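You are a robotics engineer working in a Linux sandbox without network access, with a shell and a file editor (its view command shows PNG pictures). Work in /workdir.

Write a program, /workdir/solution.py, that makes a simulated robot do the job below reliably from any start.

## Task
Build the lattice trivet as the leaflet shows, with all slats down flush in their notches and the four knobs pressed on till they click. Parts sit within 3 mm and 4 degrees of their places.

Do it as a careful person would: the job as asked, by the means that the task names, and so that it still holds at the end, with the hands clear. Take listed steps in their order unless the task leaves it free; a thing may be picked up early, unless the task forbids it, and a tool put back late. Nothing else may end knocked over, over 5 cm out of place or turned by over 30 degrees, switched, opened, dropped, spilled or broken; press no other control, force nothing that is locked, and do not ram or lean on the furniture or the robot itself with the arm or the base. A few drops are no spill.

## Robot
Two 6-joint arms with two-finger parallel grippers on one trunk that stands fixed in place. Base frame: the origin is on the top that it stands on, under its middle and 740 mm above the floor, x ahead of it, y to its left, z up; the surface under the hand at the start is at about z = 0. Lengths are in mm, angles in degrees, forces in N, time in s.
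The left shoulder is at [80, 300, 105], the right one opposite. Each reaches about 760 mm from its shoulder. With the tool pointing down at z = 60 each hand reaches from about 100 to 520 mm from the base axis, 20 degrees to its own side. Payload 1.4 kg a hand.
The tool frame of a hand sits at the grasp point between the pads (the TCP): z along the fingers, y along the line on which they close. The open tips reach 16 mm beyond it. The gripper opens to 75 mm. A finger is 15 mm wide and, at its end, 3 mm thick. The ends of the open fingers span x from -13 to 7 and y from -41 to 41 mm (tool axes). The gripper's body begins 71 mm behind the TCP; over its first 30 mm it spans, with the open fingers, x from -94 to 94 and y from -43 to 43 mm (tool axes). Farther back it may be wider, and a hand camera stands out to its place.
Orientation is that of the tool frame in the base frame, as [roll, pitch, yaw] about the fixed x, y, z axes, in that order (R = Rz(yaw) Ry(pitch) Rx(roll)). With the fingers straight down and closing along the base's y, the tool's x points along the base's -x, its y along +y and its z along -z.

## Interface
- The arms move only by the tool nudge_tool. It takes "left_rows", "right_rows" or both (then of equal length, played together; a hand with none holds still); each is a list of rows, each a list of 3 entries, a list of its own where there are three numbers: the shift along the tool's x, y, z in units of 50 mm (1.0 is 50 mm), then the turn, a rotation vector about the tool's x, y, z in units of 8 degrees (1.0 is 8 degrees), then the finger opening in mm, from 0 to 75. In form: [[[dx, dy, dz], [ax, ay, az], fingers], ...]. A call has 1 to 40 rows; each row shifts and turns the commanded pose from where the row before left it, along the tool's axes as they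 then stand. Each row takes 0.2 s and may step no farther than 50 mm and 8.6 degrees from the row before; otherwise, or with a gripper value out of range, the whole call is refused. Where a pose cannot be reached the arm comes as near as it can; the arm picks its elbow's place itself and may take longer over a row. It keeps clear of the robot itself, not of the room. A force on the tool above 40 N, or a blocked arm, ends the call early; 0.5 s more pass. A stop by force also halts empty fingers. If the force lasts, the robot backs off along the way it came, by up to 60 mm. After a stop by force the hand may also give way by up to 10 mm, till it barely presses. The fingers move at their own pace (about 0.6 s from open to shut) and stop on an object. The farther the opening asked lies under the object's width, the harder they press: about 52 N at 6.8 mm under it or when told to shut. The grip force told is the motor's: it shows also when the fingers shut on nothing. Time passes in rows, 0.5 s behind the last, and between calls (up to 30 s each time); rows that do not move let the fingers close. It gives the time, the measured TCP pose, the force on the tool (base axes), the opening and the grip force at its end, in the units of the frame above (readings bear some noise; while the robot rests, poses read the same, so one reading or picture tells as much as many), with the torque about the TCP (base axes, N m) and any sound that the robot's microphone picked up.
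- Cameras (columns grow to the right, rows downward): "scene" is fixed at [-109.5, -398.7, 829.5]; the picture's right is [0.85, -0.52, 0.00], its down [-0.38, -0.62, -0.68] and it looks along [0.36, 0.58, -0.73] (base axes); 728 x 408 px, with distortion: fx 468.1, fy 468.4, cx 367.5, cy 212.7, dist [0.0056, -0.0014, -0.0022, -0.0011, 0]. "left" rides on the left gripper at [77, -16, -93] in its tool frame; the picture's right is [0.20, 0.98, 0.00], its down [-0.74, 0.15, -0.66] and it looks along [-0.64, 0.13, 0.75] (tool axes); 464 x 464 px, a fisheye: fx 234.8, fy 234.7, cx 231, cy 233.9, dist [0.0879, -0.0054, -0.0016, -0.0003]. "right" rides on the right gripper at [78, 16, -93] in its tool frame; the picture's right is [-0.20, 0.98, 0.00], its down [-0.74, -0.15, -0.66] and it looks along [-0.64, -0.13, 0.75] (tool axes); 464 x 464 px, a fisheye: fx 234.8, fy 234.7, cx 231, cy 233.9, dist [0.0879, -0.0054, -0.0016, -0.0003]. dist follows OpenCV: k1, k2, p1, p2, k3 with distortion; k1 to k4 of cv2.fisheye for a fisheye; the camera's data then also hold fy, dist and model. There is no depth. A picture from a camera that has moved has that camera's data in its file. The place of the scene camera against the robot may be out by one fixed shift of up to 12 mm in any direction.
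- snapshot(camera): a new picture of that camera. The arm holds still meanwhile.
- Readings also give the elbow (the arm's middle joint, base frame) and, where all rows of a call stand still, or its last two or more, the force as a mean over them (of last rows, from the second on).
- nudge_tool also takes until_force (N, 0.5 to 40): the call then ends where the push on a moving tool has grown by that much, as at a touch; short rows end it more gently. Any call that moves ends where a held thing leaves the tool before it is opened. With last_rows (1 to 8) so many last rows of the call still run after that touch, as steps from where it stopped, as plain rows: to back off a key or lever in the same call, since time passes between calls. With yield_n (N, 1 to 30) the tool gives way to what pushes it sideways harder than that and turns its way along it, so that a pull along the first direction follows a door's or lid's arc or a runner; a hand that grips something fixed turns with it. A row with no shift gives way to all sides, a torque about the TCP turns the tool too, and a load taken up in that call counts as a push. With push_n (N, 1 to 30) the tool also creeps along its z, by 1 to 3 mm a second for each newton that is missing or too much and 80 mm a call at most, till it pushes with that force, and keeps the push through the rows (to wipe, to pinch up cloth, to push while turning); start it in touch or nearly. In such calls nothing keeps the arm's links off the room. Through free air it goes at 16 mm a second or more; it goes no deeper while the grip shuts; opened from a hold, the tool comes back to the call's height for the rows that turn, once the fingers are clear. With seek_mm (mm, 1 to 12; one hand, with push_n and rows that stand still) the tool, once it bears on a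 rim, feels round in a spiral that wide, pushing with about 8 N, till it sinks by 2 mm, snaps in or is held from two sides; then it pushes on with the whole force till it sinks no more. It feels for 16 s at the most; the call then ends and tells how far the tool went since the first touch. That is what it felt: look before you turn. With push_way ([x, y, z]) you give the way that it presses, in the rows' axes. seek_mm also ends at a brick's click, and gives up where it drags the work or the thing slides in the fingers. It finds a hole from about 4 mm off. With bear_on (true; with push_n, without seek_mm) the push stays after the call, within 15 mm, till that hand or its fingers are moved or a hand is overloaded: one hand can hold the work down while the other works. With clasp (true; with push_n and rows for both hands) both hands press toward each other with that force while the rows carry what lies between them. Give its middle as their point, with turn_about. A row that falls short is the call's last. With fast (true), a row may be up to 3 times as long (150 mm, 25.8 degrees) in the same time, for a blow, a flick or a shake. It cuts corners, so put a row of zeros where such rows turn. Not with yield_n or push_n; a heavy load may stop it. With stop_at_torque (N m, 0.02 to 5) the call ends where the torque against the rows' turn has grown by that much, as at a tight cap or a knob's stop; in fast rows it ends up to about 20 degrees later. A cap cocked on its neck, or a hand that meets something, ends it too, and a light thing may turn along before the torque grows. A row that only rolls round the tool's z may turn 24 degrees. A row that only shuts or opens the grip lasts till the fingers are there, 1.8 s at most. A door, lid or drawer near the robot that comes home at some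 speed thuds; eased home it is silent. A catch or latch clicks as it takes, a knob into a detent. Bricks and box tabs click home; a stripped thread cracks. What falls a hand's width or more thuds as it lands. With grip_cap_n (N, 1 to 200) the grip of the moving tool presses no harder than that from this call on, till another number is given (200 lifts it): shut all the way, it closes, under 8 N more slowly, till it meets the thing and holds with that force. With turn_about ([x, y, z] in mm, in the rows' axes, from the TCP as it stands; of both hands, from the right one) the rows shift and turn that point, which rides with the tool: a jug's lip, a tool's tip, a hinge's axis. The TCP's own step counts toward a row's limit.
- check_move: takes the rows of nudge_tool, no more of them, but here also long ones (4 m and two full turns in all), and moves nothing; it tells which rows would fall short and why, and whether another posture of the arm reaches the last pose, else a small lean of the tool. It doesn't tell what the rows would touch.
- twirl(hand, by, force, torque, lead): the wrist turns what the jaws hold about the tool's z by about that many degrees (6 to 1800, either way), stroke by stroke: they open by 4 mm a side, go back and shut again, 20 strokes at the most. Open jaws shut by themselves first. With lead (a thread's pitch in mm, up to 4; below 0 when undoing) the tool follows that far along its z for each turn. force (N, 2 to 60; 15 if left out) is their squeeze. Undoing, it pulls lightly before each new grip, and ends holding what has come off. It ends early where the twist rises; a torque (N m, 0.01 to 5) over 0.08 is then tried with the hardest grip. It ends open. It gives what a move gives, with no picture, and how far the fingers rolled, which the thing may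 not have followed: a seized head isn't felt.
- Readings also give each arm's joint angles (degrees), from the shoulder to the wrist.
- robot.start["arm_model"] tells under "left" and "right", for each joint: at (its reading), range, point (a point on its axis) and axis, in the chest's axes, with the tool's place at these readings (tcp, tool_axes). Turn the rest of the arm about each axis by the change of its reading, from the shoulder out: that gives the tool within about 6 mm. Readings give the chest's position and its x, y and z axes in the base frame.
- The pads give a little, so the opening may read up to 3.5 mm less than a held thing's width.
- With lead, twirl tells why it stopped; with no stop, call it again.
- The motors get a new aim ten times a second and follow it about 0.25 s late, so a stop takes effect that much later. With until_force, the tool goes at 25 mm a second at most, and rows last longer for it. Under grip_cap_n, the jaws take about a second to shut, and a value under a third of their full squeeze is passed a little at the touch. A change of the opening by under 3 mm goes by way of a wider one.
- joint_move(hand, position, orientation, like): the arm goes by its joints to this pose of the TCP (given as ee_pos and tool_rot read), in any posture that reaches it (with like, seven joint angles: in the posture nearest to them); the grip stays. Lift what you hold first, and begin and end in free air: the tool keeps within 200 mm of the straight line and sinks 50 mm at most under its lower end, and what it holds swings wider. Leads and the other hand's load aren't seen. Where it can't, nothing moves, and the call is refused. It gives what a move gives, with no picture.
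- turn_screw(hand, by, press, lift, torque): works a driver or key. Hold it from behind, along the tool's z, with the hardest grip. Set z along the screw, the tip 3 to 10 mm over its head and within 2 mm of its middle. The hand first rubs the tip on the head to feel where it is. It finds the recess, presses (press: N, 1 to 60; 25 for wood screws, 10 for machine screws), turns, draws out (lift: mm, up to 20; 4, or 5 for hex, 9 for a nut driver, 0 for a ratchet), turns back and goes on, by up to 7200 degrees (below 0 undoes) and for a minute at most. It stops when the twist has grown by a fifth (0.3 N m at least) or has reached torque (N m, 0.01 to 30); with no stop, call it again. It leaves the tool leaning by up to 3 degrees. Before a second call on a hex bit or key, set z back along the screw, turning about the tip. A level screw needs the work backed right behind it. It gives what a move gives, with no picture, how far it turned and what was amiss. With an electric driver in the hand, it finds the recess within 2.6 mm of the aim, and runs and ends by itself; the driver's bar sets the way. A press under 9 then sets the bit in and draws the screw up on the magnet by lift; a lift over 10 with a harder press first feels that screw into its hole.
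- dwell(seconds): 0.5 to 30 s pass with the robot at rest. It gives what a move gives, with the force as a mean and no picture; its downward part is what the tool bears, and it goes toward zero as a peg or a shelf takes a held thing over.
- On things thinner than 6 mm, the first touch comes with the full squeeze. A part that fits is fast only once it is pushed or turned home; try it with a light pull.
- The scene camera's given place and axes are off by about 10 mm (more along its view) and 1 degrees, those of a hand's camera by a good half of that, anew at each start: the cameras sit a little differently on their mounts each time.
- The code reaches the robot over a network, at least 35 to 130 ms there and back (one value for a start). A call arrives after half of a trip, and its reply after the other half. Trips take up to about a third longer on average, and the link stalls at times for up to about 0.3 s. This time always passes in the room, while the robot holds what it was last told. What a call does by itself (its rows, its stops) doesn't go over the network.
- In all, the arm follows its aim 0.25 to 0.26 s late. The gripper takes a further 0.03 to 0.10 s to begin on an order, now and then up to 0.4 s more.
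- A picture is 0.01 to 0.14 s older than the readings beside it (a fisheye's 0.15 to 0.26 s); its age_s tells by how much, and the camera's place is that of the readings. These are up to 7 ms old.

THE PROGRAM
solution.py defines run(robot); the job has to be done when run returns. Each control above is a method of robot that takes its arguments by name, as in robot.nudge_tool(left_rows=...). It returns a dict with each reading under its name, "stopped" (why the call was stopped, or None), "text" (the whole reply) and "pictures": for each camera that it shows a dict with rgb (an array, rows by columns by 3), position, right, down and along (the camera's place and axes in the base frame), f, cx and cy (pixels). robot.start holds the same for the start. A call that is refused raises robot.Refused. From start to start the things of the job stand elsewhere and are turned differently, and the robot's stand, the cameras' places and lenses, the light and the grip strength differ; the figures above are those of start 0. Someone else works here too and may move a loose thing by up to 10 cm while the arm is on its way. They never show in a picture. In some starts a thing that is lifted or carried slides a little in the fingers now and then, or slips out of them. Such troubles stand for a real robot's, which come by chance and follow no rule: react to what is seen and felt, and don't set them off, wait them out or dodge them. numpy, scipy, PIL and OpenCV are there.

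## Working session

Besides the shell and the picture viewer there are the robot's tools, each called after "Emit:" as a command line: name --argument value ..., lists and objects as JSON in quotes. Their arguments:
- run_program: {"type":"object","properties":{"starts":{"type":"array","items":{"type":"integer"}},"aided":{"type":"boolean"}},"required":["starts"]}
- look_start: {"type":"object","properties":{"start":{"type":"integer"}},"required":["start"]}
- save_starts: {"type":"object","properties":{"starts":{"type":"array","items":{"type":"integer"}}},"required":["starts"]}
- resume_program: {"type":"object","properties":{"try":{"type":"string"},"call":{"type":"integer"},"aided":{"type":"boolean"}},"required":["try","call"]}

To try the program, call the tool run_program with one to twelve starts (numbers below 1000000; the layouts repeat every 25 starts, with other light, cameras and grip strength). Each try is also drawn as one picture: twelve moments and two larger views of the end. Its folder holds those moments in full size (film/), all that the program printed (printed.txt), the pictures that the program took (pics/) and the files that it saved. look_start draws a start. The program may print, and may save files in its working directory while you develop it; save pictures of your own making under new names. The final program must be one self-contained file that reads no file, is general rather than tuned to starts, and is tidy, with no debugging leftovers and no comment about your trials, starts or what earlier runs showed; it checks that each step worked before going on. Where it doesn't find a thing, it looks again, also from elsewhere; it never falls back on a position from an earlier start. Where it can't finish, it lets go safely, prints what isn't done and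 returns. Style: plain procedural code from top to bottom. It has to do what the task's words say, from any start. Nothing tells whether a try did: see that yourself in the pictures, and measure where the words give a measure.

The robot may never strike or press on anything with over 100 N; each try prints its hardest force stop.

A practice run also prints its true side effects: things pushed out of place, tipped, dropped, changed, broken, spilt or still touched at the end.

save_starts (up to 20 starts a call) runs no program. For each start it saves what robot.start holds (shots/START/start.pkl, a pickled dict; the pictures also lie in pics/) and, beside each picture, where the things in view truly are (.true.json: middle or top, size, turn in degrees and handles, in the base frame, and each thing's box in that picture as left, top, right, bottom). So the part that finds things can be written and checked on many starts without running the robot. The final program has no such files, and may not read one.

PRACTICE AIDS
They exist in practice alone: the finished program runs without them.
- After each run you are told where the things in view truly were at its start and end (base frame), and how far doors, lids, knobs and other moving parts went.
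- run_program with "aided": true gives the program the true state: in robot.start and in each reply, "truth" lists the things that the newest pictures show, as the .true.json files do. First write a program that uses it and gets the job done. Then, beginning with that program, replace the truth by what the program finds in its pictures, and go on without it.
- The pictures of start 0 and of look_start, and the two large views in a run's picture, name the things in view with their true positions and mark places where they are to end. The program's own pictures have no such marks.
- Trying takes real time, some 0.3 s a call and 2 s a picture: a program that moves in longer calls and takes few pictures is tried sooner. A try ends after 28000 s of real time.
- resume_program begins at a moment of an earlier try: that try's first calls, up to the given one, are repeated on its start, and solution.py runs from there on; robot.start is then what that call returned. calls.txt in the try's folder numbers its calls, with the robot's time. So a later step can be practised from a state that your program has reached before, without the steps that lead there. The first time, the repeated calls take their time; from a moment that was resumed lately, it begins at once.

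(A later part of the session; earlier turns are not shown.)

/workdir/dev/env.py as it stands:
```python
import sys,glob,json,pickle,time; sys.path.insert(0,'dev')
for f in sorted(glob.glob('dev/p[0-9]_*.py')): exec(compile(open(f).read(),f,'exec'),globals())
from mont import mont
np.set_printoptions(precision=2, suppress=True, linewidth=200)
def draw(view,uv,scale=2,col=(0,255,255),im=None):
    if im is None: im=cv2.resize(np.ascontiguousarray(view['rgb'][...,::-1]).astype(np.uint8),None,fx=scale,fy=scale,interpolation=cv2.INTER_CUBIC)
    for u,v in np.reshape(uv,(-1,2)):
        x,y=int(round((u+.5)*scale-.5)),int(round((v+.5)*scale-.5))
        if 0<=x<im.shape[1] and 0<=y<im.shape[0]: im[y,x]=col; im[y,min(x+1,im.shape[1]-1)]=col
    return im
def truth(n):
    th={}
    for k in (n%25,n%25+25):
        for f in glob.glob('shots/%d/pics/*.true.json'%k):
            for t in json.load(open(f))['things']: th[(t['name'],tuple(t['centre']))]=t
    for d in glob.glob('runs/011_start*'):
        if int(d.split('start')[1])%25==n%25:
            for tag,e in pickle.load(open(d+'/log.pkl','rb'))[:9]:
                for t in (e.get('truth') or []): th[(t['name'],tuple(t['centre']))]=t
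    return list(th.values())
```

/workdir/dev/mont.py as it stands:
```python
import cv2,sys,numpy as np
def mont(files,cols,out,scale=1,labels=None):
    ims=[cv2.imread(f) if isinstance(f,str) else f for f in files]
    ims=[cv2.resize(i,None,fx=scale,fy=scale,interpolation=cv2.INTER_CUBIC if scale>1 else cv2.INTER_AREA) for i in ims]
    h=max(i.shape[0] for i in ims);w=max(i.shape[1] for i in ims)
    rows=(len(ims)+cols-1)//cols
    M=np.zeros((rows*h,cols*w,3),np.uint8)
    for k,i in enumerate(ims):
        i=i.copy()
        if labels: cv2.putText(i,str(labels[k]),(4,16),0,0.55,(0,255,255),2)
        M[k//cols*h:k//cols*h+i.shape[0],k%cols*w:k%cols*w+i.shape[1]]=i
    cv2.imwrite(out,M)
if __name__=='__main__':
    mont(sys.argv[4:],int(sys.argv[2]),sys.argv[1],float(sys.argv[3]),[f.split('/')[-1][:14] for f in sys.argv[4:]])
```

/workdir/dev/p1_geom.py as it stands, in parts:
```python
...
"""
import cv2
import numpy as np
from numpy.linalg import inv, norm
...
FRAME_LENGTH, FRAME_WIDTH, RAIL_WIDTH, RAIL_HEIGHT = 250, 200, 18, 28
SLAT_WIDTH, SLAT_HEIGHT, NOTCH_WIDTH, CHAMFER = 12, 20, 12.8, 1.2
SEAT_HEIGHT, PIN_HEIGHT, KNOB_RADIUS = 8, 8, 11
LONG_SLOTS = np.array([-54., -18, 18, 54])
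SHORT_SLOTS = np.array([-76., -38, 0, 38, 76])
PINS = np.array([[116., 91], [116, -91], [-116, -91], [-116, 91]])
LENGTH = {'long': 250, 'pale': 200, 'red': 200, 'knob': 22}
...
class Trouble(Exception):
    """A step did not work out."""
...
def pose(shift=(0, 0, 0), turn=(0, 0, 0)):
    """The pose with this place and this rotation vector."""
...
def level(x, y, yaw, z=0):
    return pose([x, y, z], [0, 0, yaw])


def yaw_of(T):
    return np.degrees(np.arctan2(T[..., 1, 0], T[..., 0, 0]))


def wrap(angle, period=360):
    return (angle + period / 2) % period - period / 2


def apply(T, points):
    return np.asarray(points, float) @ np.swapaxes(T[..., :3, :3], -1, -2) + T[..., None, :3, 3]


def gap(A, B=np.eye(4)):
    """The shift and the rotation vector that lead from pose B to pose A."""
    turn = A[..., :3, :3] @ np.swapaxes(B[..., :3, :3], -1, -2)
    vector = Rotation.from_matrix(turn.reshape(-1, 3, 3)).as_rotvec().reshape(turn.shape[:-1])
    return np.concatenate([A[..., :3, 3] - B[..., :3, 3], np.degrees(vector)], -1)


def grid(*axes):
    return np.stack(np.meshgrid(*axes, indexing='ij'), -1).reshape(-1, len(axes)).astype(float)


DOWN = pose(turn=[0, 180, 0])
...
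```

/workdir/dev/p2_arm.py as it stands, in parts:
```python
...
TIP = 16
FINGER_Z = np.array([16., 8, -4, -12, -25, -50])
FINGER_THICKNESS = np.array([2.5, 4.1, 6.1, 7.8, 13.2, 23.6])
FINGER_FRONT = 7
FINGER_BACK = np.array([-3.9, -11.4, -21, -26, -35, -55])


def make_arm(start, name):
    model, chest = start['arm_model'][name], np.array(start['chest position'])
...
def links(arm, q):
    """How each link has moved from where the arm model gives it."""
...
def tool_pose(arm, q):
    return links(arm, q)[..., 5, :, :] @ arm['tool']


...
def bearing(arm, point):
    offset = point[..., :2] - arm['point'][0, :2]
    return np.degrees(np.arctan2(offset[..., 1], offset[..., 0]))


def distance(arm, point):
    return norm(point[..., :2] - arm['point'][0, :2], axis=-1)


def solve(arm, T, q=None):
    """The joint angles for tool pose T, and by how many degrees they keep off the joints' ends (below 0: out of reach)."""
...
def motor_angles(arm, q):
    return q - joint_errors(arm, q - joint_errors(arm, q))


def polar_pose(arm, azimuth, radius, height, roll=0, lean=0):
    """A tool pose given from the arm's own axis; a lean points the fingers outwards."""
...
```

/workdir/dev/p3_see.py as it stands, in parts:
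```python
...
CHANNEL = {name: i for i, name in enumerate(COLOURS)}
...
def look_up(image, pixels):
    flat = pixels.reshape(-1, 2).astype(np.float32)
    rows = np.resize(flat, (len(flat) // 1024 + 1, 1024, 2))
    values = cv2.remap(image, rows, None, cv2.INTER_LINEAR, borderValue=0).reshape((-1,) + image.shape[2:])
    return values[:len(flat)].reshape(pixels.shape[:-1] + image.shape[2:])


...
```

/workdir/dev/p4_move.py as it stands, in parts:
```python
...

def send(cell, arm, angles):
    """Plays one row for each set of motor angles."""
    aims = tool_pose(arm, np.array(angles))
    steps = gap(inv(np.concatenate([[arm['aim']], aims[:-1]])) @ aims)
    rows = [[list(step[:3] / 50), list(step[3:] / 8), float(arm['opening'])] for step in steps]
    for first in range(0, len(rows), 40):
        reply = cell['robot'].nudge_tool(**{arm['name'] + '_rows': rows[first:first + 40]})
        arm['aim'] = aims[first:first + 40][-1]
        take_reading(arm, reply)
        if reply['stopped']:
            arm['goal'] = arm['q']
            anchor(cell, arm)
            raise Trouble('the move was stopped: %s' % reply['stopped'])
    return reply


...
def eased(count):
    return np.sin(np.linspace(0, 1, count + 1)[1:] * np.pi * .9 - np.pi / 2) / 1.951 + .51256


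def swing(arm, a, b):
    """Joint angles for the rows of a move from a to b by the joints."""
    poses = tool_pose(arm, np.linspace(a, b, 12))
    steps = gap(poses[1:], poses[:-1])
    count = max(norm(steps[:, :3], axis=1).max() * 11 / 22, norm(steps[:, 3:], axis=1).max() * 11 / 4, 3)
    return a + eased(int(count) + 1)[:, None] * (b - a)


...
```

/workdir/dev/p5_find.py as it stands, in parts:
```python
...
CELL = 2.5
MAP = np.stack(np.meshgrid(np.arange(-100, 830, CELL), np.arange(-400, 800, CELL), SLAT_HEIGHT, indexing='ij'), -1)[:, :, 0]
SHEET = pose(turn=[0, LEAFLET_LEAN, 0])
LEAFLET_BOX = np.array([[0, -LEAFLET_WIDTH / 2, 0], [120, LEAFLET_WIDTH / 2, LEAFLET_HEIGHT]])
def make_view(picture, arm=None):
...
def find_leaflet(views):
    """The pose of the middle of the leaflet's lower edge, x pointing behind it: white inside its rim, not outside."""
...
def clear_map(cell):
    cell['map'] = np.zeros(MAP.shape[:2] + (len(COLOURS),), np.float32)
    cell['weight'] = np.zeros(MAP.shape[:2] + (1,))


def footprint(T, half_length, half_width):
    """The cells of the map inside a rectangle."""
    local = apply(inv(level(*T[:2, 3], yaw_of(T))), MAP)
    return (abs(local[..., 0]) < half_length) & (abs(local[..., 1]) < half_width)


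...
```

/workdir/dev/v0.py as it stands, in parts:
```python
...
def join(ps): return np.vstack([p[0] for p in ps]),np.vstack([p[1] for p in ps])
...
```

```bash
cd /workdir; cat > dev/p6_plan.py <<'EOF'
# ---------------------------------------------------------------- keeping clear

def hand_points(arm, opening):
    """Points on the fingers, the gripper's body and the camera, in the tool's axes."""
    fingers = [np.column_stack([x, side * y, FINGER_Z]) for side in (-1, 1)
               for x in (0 * FINGER_Z + FINGER_FRONT, FINGER_BACK)
               for y in (0 * FINGER_Z + opening / 2, FINGER_THICKNESS + opening / 2)]
    camera = grid(*[[-14, 14]] * 3) @ arm['given camera'][:3, :3].T + CAMERA_PLACE[arm['name']]
    return np.vstack([*fingers, camera, grid([-94, -60, -25, 7], [-43, 0, 43], [-71, -101]),
                      grid([-50, -15], [-61, 61], [-71, -101]), [[50, 0, -125], [25, 0, -150]]])


def spheres(arm, q, opening, load=None):
    """Middles and radii of spheres that cover the hand, its load, the wrist and the forearm."""
    points = hand_points(arm, opening)
    if load:
        half = LENGTH[load['kind']] / 2
        points = np.vstack([points, apply(load['pose'], grid(np.linspace(-half, half, 11), [-6, 6], [0, SLAT_HEIGHT]))])
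    moves = links(arm, q)
    motor = arm['point'][4] + np.array([[-35], [-5], [25]]) * arm['axis'][4]
    middles = [apply(moves[..., 5, :, :] @ arm['tool'], points), apply(moves[..., 3, :, :], motor),
               apply(moves[..., 2, :, :], np.linspace(arm['point'][2], arm['point'][3], 6))]
    return np.concatenate(middles, -2), np.r_[[0] * len(points), [35] * 3, [40] * 6]


def tall_boxes(cell, arm):
    """What stands around, each as a pose, a box's low and high corner and the distance to keep from it."""
    other = cell['right' if arm['name'] == 'left' else 'left']
    upright = [(np.eye(4), 20, 62), (np.eye(4), 900, 36), (pose(other['point'][0] * [1, 1, 0]), 300, 80)]
    return ([(cell['leaflet'] @ SHEET, *LEAFLET_BOX, 16), (other['pose'], [-94, -61, -200], [94, 61, TIP], 25)]
            + [(foot, [0, 0, 0], [0, 0, height], radius) for foot, height, radius in upright]
            + [(pose(middle), [0, 0, 0], [0, 0, 0], 65) for middle in spheres(other, other['q'], 0)[0][-9:]])


def low_boxes(cell, parts, margin, frame=True):
    """The same for the table and what lies on it."""
    boxes = [(np.eye(4), [-2000, -2000, -100], [2000, 2000, 0], margin)]
    boxes += [(pose(cell[name]['point'][0] * [1, 1, 0]), *BASE_PLATE, margin) for name in ('left', 'right')]
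    if frame:
        boxes += [(cell['frame'], [-FRAME_LENGTH / 2, -FRAME_WIDTH / 2, 0],
                   [FRAME_LENGTH / 2, FRAME_WIDTH / 2, trivet_height(cell)], margin)]
    for part in parts:
        half = LENGTH[part['kind']] / 2
        if part['kind'] == 'knob':
            boxes += [(part['pose'], [0, 0, half], [0, 0, half], half + margin)]
        else:
            boxes += [(part['pose'], [-half, -SLAT_WIDTH / 2, 0], [half, SLAT_WIDTH / 2, SLAT_HEIGHT], margin)]
    return boxes


def trivet_height(cell):
    return RAIL_HEIGHT + (2 * KNOB_RADIUS if any(kind == 'knob' for kind, _ in cell['built']) else PIN_HEIGHT)


def clearance(arm, q, opening, boxes, load=None):
    """For the arm's own shoulder and for each box, how much farther off the arm keeps than it has to."""
    middles, radii = spheres(arm, q, opening, load)
    shoulder = pose(arm['point'][0] * [1, 1, 0], q[..., :1] * arm['axis'][0])
    rooms = []
    for T, low, high, margin in [(shoulder, [-30, -20, 0], [50, 20, 150], 4), *boxes]:
        local = apply(inv(T), middles)
        beyond = np.maximum(low - local, local - high)
        rooms.append((norm(beyond.clip(0), axis=-1) + beyond.max(-1).clip(None, 0) - radii).min(-1) - margin)
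    return np.stack(rooms, -1)


def in_reach(cell, arm, path):
    """Whether the robot itself agrees to a path."""
    picked = np.unique(np.linspace(0, len(path) - 1, 40).round().astype(int))
    rows = rows_for(arm, tool_pose(arm, motor_angles(arm, path[picked])))
    return 'short' not in cell['robot'].check_move(**{arm['name'] + '_rows': rows})['text']


def travel(cell, arm, q, onward=None):
    """Goes to joint angles q, if need be by way of poses nearer to the arm's base. onward must be in reach from there."""
    boxes = tall_boxes(cell, arm) + low_boxes(cell, cell['parts'], 8, cell['frame'] is not None)
    stops = [arm['goal'], q]
    opening = max(arm['width'], arm['opening'])
    wanted = np.r_[20, [0] * len(boxes)]
    least = np.minimum(wanted, clearance(arm, np.array(stops), opening, boxes, arm['load']).min(0) - 2)
    for end in tool_pose(arm, np.array(stops)):
        azimuth = bearing(arm, end[:3, 3])
        roll = wrap(yaw_of(end) + 180 - azimuth)
        near, spare = solve(arm, polar_pose(arm, azimuth, *grid([215, 285], [end[2, 3], 125], [roll, roll / 2]).T))
        stops += list(near[spare > 2])

    @cache
    def leg(a, b):
        path = swing(arm, stops[a], stops[b])
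        return path if path is not None and (clearance(arm, path, opening, boxes, arm['load']) >= least).all() else None

    ways = [(0, *between, 1) for count in range(3) for between in permutations(range(2, len(stops)), count)]
    ways.sort(key=lambda way: sum(15 + abs(stops[a] - stops[b]).max() for a, b in pairwise(way)))
    free = (way for way in ways if all(leg(a, b) is not None for a, b in pairwise(way)))
    for way in islice(free, 6):
        path = np.vstack([leg(a, b) for a, b in pairwise(way)])
        if in_reach(cell, arm, path if onward is None else np.vstack([path, onward])):
            return follow(cell, arm, path)
    raise Trouble('there is no free way')


# ---------------------------------------------------------------- choosing grips

GRIP_HEIGHT = {'long': 11.5, 'pale': 14, 'red': 14, 'knob': KNOB_RADIUS}
GAPE = {'long': 28, 'pale': 28, 'red': 28, 'knob': 38}


def grips_for(kind, final):
    """Tool poses in a part's axes, and what each costs. Only the final ones let the part be put into the frame."""
    if kind == 'knob':
        offsets, leans = {0: 0}, np.arange(-15, 21, 5) if final else np.arange(-52, 21, 4)
    elif final:
        offsets, leans = {-19: 0, 19: 6} if kind == 'long' else {-36: 0, 0: 5, 36: 10}, np.arange(-15, 16, 5)
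    else:
        offsets = {x: abs(x) / 10 for x in np.arange(-95, 96, 19 if kind != 'long' else 38) if abs(x) < LENGTH[kind] / 2 - 10}
        leans = np.arange(-36, 21, 6)
    x, lean = grid(list(offsets), leans).T
    nil, steep = 0 * x, np.clip(-lean / 45, 0, 1)
    pad = np.column_stack([-2.5 + 3.5 * steep, nil, 9 + 2.5 * steep])
    grips = pose(np.column_stack([x, nil, nil + GRIP_HEIGHT[kind]])) @ DOWN @ pose(turn=np.column_stack([nil, lean, nil])) @ pose(-pad)
    return grips, np.repeat(list(offsets.values()), len(leans)) + abs(lean) / 2


def holds(cell, arm, kind, T, grips, low):
    """The ways to hold a part at pose T: for each grip the cost of the best one, and the part's pose that goes with it.

    A slat is the same after half a turn, and a knob after any.
    """
    turned = T @ pose(turn=grid([0], [0], np.arange(0, 360, 10 if kind == 'knob' else 180)))
    tools = turned[:, None] @ grips
    q, spare = solve(arm, tools)
    over, spare_over = solve(arm, pose([0, 0, carry_height(cell) - T[2, 3]]) @ tools, q)
    tall = np.minimum(clearance(arm, q, GAPE[kind], tall_boxes(cell, arm)), clearance(arm, over, 75, tall_boxes(cell, arm)))
    near = clearance(arm, q, GAPE[kind], low)[..., 1:].min(-1)
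    spare = np.minimum(spare, spare_over)
    cost = (12 - spare).clip(0) + (35 - tall[..., 0]).clip(0) + (15 - tall[..., 1:].min(-1)).clip(0) + 2 * (2 - near).clip(0)
    cost = cost + abs(q[..., 5]) / 40 + abs(over - arm['goal']).max(-1) / 60
    cost[(spare < 2.5) | (tall.min(-1) < 0) | (near < -3)] = np.inf
    return cost.min(0), turned[cost.argmin(0)]


def carry_height(cell):
    """How high the underside of a part is carried."""
    return trivet_height(cell) + 14


def best_grip(cell, arm, part, grips, costs):
    """The cheapest way to take a part, with costs added for the grips."""
    usable = np.isfinite(costs)
    if not usable.any():
        return {'cost': np.inf}
    low = low_boxes(cell, [other for other in cell['parts'] if other is not part], 1)
    cost, poses = holds(cell, arm, part['kind'], part['pose'], grips[usable], low)
    best = np.argmin(cost + costs[usable])
    return {'arm': arm, 'part': part, 'pose': poses[best], 'grip': grips[usable][best], 'spot': None,
            'cost': (cost + costs[usable])[best]}


def free_spots(cell, part):
    """Poses on bare table within the left arm's easy reach, the nearest to the part first."""
    azimuth, radius, turn = grid(np.arange(-75, 106, 6), np.arange(200, 441, 40),
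                                 [0] if part['kind'] == 'knob' else [0, -30, 30, -60, 60]).T
    places = polar_pose(cell['left'], azimuth, radius, 0, turn) @ DOWN
    bare = cv2.distanceTransform((cell['map'][..., CHANNEL['table']] > .6).astype(np.uint8), cv2.DIST_L2, 3) * CELL
    spines = apply(places, grid(np.linspace(-.5, .5, 11) * LENGTH[part['kind']], [0], [0]))
    places = places[look_up(bare, (spines - MAP[0, 0])[..., 1::-1] / CELL).min(1) > 24]
    return places[np.argsort(norm(places[:, :2, 3] - part['pose'][:2, 3], axis=1))]


def plan_fetch(cell, kind, place):
    """Which part to take, with which arm and grip. A part that lies badly is first moved to a spot on the table."""
    left, parts = cell['left'], [part for part in cell['parts'] if part['kind'] == kind]
    final, costs = grips_for(kind, True)
    costs = costs + holds(cell, left, kind, cell['frame'] @ place, final, low_boxes(cell, [], 1, False))[0]
    plans = [best_grip(cell, left, part, final, costs + 40 * (.8 - part['match']).clip(0)) for part in parts]
    if any(plan['cost'] < np.inf for plan in plans):
        return min(plans, key=lambda plan: plan['cost'])
    grips, extra = grips_for(kind, False)
    for arm in (left, cell['right']):
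        for part in sorted(parts, key=lambda part: distance(left, part['pose'][:3, 3])):
            others = [other for other in cell['parts'] if other is not part]
            taking = extra + holds(cell, arm, kind, part['pose'], grips, low_boxes(cell, others, 1))[0]
            best = np.argsort(taking)[:min(8, np.isfinite(taking).sum())]
            for spot in free_spots(cell, part)[:150 * (len(best) > 0)]:
                putting = holds(cell, arm, kind, spot, grips[best], low_boxes(cell, others, 1))[0]
                if putting.min() < 15 and best_grip(cell, left, dict(part, pose=spot), final, costs)['cost'] < costs.min() + 15:
                    return dict(best_grip(cell, arm, part, grips[best], extra[best] + putting), spot=spot)
    return None
EOF
python3 - <<'EOF'
import re
p='/workdir/dev/p1_geom.py'; s=open(p).read()
s=s.replace('import cv2\n','from functools import cache\nfrom itertools import islice, pairwise, permutations\n\nimport cv2\n')
open(p,'w').write(s)
p='/workdir/dev/p2_arm.py'; s=open(p).read()
s=s.replace("FINGER_BACK = np.array([-3.9, -11.4, -21, -26, -35, -55])\n","FINGER_BACK = np.array([-3.9, -11.4, -21, -26, -35, -55])\nCAMERA_PLACE = {'left': [77, -16, -93], 'right': [77, 16, -93]}\nBASE_PLATE = np.array([[-38, -100, 0], [38, 100, 20]])\n")
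open(p,'w').write(s)
p='/workdir/dev/p4_move.py'; s=open(p).read()
s=s.replace('''def send(cell, arm, angles):
    """Plays one row for each set of motor angles."""
    aims = tool_pose(arm, np.array(angles))
    steps = gap(inv(np.concatenate([[arm['aim']], aims[:-1]])) @ aims)
    rows = [[list(step[:3] / 50), list(step[3:] / 8), float(arm['opening'])] for step in steps]
''','''def rows_for(arm, aims):
    steps = gap(inv(np.concatenate([[arm['aim']], aims[:-1]])) @ aims)
    return [[list(step[:3] / 50), list(step[3:] / 8), float(arm['opening'])] for step in steps]


def send(cell, arm, angles):
    """Plays one row for each set of motor angles."""
    aims = tool_pose(arm, np.array(angles))
    rows = rows_for(arm, aims)
''')
s=s.replace('''    """Joint angles for the rows of a move from a to b by the joints."""
''','''    """Joint angles for the rows of a move from a to b by the joints, on which the height changes evenly."""
''')
s=s.replace('''    return a + eased(int(count) + 1)[:, None] * (b - a)
''','''    parts = eased(int(count) + 1)
    path = a + parts[:, None] * (b - a)
    between = tool_pose(arm, path)
    between[:, 2, 3] = np.interp(parts, [0, 1], poses[[0, -1], 2, 3])
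    path, spare = solve(arm, between, path)
    return path if spare.min() >= 0 else None
''')
open(p,'w').write(s)
EOF
cat > dev/t15.py <<'EOF'
# planner test on true layouts
exec(open('dev/env.py').read())
class Fake:
    Refused=KeyError
    def check_move(self,**k): return {'text':'ok'}
def follow(cell,arm,path,free=True):
    arm['goal']=arm['q']=path[-1]; arm['pose']=tool_pose(arm,path[-1]); cell['rows']+=len(path)
def setup(n):
    s=pickle.load(open('shots/%d/start.pkl'%n,'rb')); th=truth(n)
    cell={'robot':Fake(),'built':[],'left':make_arm(s,'left'),'right':make_arm(s,'right'),'rows':0}
    P=lambda t:level(*t['centre'][:2],t['yaw'])
    cell['frame']=[P(t) for t in th if t['name']=='trivet frame'][0]
    cell['leaflet']=find_leaflet([make_view(s['pictures']['scene'])])[0]
    sh=sorted([t for t in th if t['name']=='short slat'],key=lambda t:apply(inv(cell['frame']),[t['centre']])[0,0])
    cell['parts']=[{'kind':'long' if t['name']=='long slat' else 'knob','pose':P(t),'match':np.float64(1)} for t in th if t['name'] in('long slat','corner knob')]+[{'kind':'red' if i in(0,4) else 'pale','pose':P(t),'match':np.float64(1)} for i,t in enumerate(sh)]
    return cell
def paint(cell):
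    clear_map(cell); m=np.ones(MAP.shape[:2],bool)
    m&=~footprint(cell['frame'],130,105)
    for p in cell['parts']: m&=~footprint(p['pose'],LENGTH[p['kind']]/2+2,12)
    m&=~footprint(cell['leaflet']@pose([300,0,0]),300,215); m&=distance(cell['left'],MAP)>110; m&=norm(MAP[...,:2],axis=-1)>70
    m&=apply(inv(cell['frame']),MAP)[...,1]>-300
    cell['map'][...,0]=m
JOBS=[('long',level(0,y,0,8)) for y in LONG_SLOTS]+[('pale',level(x,0,90,8)) for x in SHORT_SLOTS[::2]]+[('red',level(x,0,90,8)) for x in SHORT_SLOTS[1::2]]+[('knob',level(x,y,0,28)) for x,y in PINS]
def gd(g):
    return 'x%d/l%d'%(round((g@[-2.5,0,9,1])[0]),round(gap(inv(DOWN)@g)[4]))
def over(cell,arm,T,g):
    q,sp=solve(arm,pose([0,0,carry_height(cell)-T[2,3]])@T@g); return q
for n in [int(a) for a in sys.argv[1:]]:
    t=time.time(); cell=setup(n); L=cell['left']; out=[]
    follow(cell,L,[solve(L,polar_pose(L,20,285,150))[0]])
    for kind,place in JOBS:
        for _ in range(3):
            paint(cell); p=plan_fetch(cell,kind,place)
            if p is None: out.append(kind[0]+':NONE'); break
            a=p['arm']
            try:
                travel(cell,a,over(cell,a,p['pose'],p['grip'])); a['load']={'kind':kind,'pose':inv(p['grip'])}; a['width']=a['opening']=12
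                cell['parts']=[x for x in cell['parts'] if x is not p['part']]
                T=p['spot'] if p['spot'] is not None else cell['frame']@place
                c,T=holds(cell,a,kind,T,p['grip'][None],low_boxes(cell,[],1,False))
                travel(cell,a,over(cell,a,T[0],p['grip'])); a['load']=None; a['width']=a['opening']=75
                if a is not L: travel(cell,a,a['rest'])
            except Trouble as e: out.append('!!'+str(e)); a['load']=None
            out.append(kind[0]+':'+gd(p['grip'])+'/c%d'%p['cost']+('' if p['spot'] is None else '>>'+a['name'][0].upper()))
            if p['spot'] is None: break
            cell['parts'].append(dict(p['part'],pose=p['spot']))
        cell['built'].append((kind,place))
    print(n,'%ds'%(time.time()-t),cell['rows'],' '.join(out),flush=True)
EOF
(python3 dev/t15.py 0 1 2 3 4 5 > dev/o1.txt 2>&1 &  python3 dev/t15.py 13 20 21 10 24 12 > dev/o2.txt 2>&1; wait); cat dev/o1.txt dev/o2.txt
```

```text
0 15s 652 l:x19/l0/c9 l:x-19/l0/c4 l:x-19/l0/c4 l:x-19/l0/c4 p:x0/l0/c8 p:x0/l0/c7 p:x-36/l0/c3 r:x0/l0/c7 r:x36/l0/c20 k:x0/l0/c1 k:x0/l0/c1 k:x0/l0/c15 k:x0/l0/c6
1 39s 384 l:x-19/l0/c2 l:x-18/l-10/c8 l:x-18/l-10/c8 l:x-18/l-24/c18>>L l:x-19/l-5/c6 p:x-36/l0/c3 p:x-36/l0/c2 p:x0/l0/c10 r:x-36/l0/c1 !!there is no free way r:x-35/l-10/c7 k:x1/l-20/c24>>L k:x0/l-5/c4 k:x1/l-24/c24>>L k:x1/l-10/c6 k:x1/l-32/c29>>L k:x1/l-10/c6 k:NONE
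2 26s 486 l:x-19/l0/c3 l:x-19/l-5/c6 l:x-18/l-10/c8 l:x-18/l-18/c15>>L l:x-19/l-5/c6 p:x-36/l0/c3 p:x-36/l0/c2 p:x-36/l0/c8 r:x-36/l0/c1 r:x0/l-5/c9 k:x1/l-10/c6 k:x0/l20/c25 k:x1/l-40/c37>>L k:x1/l-10/c6 k:x1/l-40/c22>>L k:x1/l-10/c6
3 13s 668 l:x19/l0/c9 l:x-19/l0/c4 l:x-19/l0/c4 l:x-19/l0/c5 p:x36/l0/c13 p:x-36/l0/c3 p:x-36/l0/c4 r:x0/l5/c9 r:x-36/l0/c5 k:x0/l0/c1 k:x0/l0/c1 k:x0/l0/c35 k:x1/l-10/c6
4 33s 428 l:x-19/l0/c2 l:x-18/l-10/c8 l:x-18/l-10/c8 l:x-18/l-24/c16>>L l:x-19/l-5/c5 p:x-36/l0/c3 p:x-36/l0/c2 p:x36/l0/c23 r:x-36/l0/c1 !!there is no free way r:x76/l-6/c36>>L r:x-36/l0/c10 k:x0/l-5/c3 k:x0/l15/c19 k:x1/l-32/c19>>L k:x1/l-10/c6 k:x1/l-40/c22>>L k:x1/l-15/c9
5 17s 701 l:x-19/l0/c3 l:x-19/l0/c3 l:x-19/l0/c4 l:x19/l0/c9 p:x-36/l0/c7 p:x-36/l-5/c10 p:x0/l15/c24 r:x-36/l0/c3 r:x0/l0/c3>>R r:x-36/l0/c5 k:x0/l0/c3 k:x0/l0/c2 k:x0/l0/c3 k:x1/l-10/c6
13 32s 521 l:x-19/l-5/c7 l:x-18/l-10/c8 l:x-18/l-15/c11 l:x-18/l-24/c17>>L l:x-19/l-5/c6 p:x-36/l0/c3 p:x-36/l0/c2 p:x0/l0/c6 r:x-36/l0/c1 r:x-35/l-15/c20 k:x1/l-15/c9 k:x1/l-32/c19>>L k:x0/l0/c6 k:x1/l-36/c21>>L k:x1/l-10/c6 k:x0/l-52/c45>>L k:x1/l-10/c7
20 29s 481 l:x-19/l0/c3 l:x-19/l0/c3 l:x-18/l-10/c8 l:NONE p:x-36/l0/c3 p:x-36/l0/c2 p:x-36/l0/c5 r:x0/l0/c6 r:x-35/l-15/c15 k:x1/l-15/c9 k:x0/l-52/c59>>L k:x0/l0/c7 k:x1/l-40/c23>>L k:x1/l-10/c6 k:x0/l-48/c28>>L k:x1/l-15/c10
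21 14s 778 l:x-19/l0/c3 l:x-19/l0/c4 l:x-19/l0/c4 l:x95/l0/c14>>L l:x-19/l0/c4 p:x-36/l-5/c8 p:x-35/l-10/c10 p:x0/l10/c24 r:x-36/l0/c2 r:x0/l0/c5>>R r:x-36/l0/c5 k:x0/l0/c5 k:x0/l0/c4 k:x0/l0/c12 k:x1/l-15/c10
10 15s 754 l:x-19/l0/c3 l:x-19/l0/c3 l:x-19/l0/c3 l:x-19/l0/c4 p:x-36/l0/c5 p:x36/l5/c25 p:x0/l0/c2>>R p:x-36/l0/c5 r:x-36/l0/c3 r:x0/l0/c2>>R r:x-36/l0/c6 k:x0/l0/c1 k:x0/l0/c1 k:x0/l5/c28 k:x0/l0/c2
24 26s 483 l:x-19/l0/c3 l:x-18/l-15/c11 l:x-18/l-15/c11 l:x-18/l-24/c17>>L l:x-19/l-5/c5 p:x-36/l0/c3 p:x-36/l0/c2 p:x0/l0/c7 r:x-36/l0/c1 r:x-36/l-5/c17 k:x1/l-15/c9 k:x0/l20/c24 k:x1/l-36/c21>>L k:x1/l-10/c6 k:x0/l-52/c45>>L k:x1/l-15/c9
12 14s 604 l:x19/l0/c11 l:x-19/l0/c4 l:x-19/l0/c4 l:x-19/l0/c4 p:x0/l5/c11 p:x0/l0/c7 p:x-36/l0/c3 r:x0/l5/c10 r:x-36/l-5/c5 k:x0/l0/c1 k:x0/l0/c2 k:x0/l10/c20 k:x0/l20/c30
```

```bash
cd /workdir; cat > dev/t12.py <<'EOF'
exec(open('dev/env.py').read())
for n in range(40):
    s=pickle.load(open('shots/%d/start.pkl'%n,'rb')); o=''
    for h in('left','right'):
        a=make_arm(s,h); p=a['pose'][:3,3]; o+=' %s az %d r %d z %d roll %d |'%(h[0],bearing(a,p),distance(a,p),p[2],a['q'][5])
    print(n,o,[t['centre'][:2] for t in truth(n) if t['name'] in('tall glass','art brush')], end='\n' if n%2 else '    ')
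EOF
python3 dev/t12.py
```

```text
0  l az 0 r 337 z 128 roll 0 | r az 1 r 337 z 125 roll 0 | [[618.0, -279.0], [627.0, -261.0]]    1  l az 65 r 258 z 122 roll -56 | r az 13 r 335 z 128 roll 11 | [[258.0, -416.0], [261.0, -429.0]]
2  l az 66 r 355 z 114 roll -59 | r az 13 r 337 z 127 roll 11 | [[258.0, -416.0], [261.0, -429.0]]    3  l az 68 r 353 z 111 roll -61 | r az 0 r 337 z 124 roll 0 | [[618.0, -279.0], [627.0, -261.0]]
4  l az 66 r 355 z 113 roll -59 | r az 13 r 245 z 127 roll 10 | [[258.0, -416.0], [261.0, -429.0]]    5  l az 68 r 352 z 111 roll -61 | r az 0 r 337 z 125 roll 0 | [[627.0, -361.0], [618.0, -379.0]]
6  l az 68 r 353 z 111 roll -61 | r az 0 r 337 z 124 roll 0 | [[618.0, -279.0], [627.0, -261.0]]    7  l az 67 r 258 z 124 roll -58 | r az 0 r 338 z 125 roll 0 | [[618.0, -279.0], [627.0, -261.0]]
8  l az 68 r 353 z 117 roll -61 | r az 0 r 338 z 124 roll 0 | [[618.0, -329.0], [627.0, -311.0]]    9  l az 68 r 354 z 110 roll -61 | r az 0 r 337 z 124 roll 0 | [[627.0, -361.0], [618.0, -379.0]]
10  l az 68 r 354 z 116 roll -61 | r az 0 r 337 z 126 roll 0 | [[627.0, -361.0], [618.0, -379.0], [637.0, -369.0], [631.0, -396.0], [638.0, -387.0]]    11  l az 68 r 354 z 118 roll -61 | r az 0 r 337 z 125 roll 0 | [[618.0, -279.0], [627.0, -261.0]]
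12  l az 68 r 352 z 114 roll -61 | r az 0 r 338 z 125 roll 0 | [[618.0, -279.0], [627.0, -261.0]]    13  l az -1 r 338 z 129 roll 0 | r az 1 r 248 z 180 roll 0 | [[258.0, -416.0], [261.0, -429.0]]
14  l az 68 r 354 z 111 roll -61 | r az 1 r 337 z 124 roll 0 | [[627.0, -311.0], [618.0, -329.0]]    15  l az 67 r 354 z 112 roll -60 | r az 0 r 337 z 124 roll 1 | [[627.0, -361.0], [618.0, -379.0]]
16  l az 65 r 354 z 112 roll -58 | r az 13 r 337 z 126 roll 11 | [[258.0, -416.0], [261.0, -429.0]]    17  l az 68 r 353 z 111 roll -61 | r az 1 r 337 z 124 roll 0 | [[618.0, -279.0], [627.0, -261.0]]
18  l az 66 r 257 z 122 roll -57 | r az 0 r 337 z 126 roll 0 | [[627.0, -361.0], [618.0, -379.0]]    19  l az 67 r 256 z 123 roll -58 | r az 0 r 337 z 124 roll 0 | [[627.0, -311.0], [618.0, -329.0]]
20  l az 0 r 337 z 126 roll 0 | r az 1 r 247 z 178 roll 0 | [[258.0, -416.0], [261.0, -429.0]]    21  l az 0 r 337 z 117 roll 0 | r az 1 r 337 z 125 roll 0 | [[627.0, -361.0], [618.0, -379.0], [637.0, -369.0]]
22  l az 68 r 352 z 113 roll -61 | r az 13 r 337 z 125 roll 11 | [[258.0, -416.0], [240.0, -422.0], [261.0, -429.0]]    23  l az -1 r 336 z 118 roll 0 | r az 13 r 245 z 126 roll 10 | [[258.0, -416.0], [261.0, -429.0]]
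24  l az 63 r 259 z 120 roll -54 | r az 1 r 248 z 179 roll 0 | [[258.0, -416.0], [261.0, -429.0]]    25  l az -1 r 338 z 128 roll 0 | r az 0 r 337 z 125 roll 0 | [[618.0, -279.0], [627.0, -261.0]]
26  l az 65 r 258 z 122 roll -56 | r az 13 r 336 z 128 roll 11 | [[258.0, -416.0], [261.0, -429.0]]    27  l az 66 r 355 z 113 roll -59 | r az 13 r 337 z 127 roll 11 | [[258.0, -416.0], [261.0, -429.0]]
28  l az 68 r 353 z 111 roll -61 | r az 0 r 337 z 124 roll 0 | [[618.0, -279.0], [627.0, -261.0]]    29  l az 66 r 355 z 113 roll -59 | r az 13 r 245 z 127 roll 10 | [[258.0, -416.0], [261.0, -429.0]]
30  l az 68 r 352 z 111 roll -60 | r az 0 r 337 z 125 roll 0 | [[627.0, -361.0], [618.0, -379.0]]    31  l az 68 r 353 z 111 roll -61 | r az 0 r 337 z 125 roll 0 | [[618.0, -279.0], [627.0, -261.0]]
32  l az 68 r 353 z 113 roll -61 | r az 0 r 338 z 125 roll 0 | [[618.0, -279.0], [627.0, -261.0]]    33  l az 68 r 353 z 117 roll -61 | r az 0 r 338 z 125 roll 0 | [[618.0, -329.0], [627.0, -311.0]]
34  l az 68 r 354 z 110 roll -61 | r az 0 r 338 z 124 roll 0 | [[627.0, -361.0], [618.0, -379.0]]    35  l az 68 r 354 z 116 roll -61 | r az 0 r 337 z 125 roll 0 | [[627.0, -361.0], [618.0, -379.0], [637.0, -369.0], [631.0, -396.0], [638.0, -387.0]]
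36  l az 68 r 354 z 118 roll -61 | r az 0 r 337 z 125 roll 0 | [[618.0, -279.0], [627.0, -261.0]]    37  l az 68 r 352 z 112 roll -61 | r az 0 r 337 z 125 roll 0 | [[618.0, -279.0], [627.0, -261.0]]
38  l az 0 r 338 z 129 roll 0 | r az 1 r 248 z 180 roll 0 | [[258.0, -416.0], [261.0, -429.0]]    39  l az 68 r 354 z 111 roll -61 | r az 0 r 337 z 124 roll 0 | [[627.0, -311.0], [618.0, -329.0]]
```

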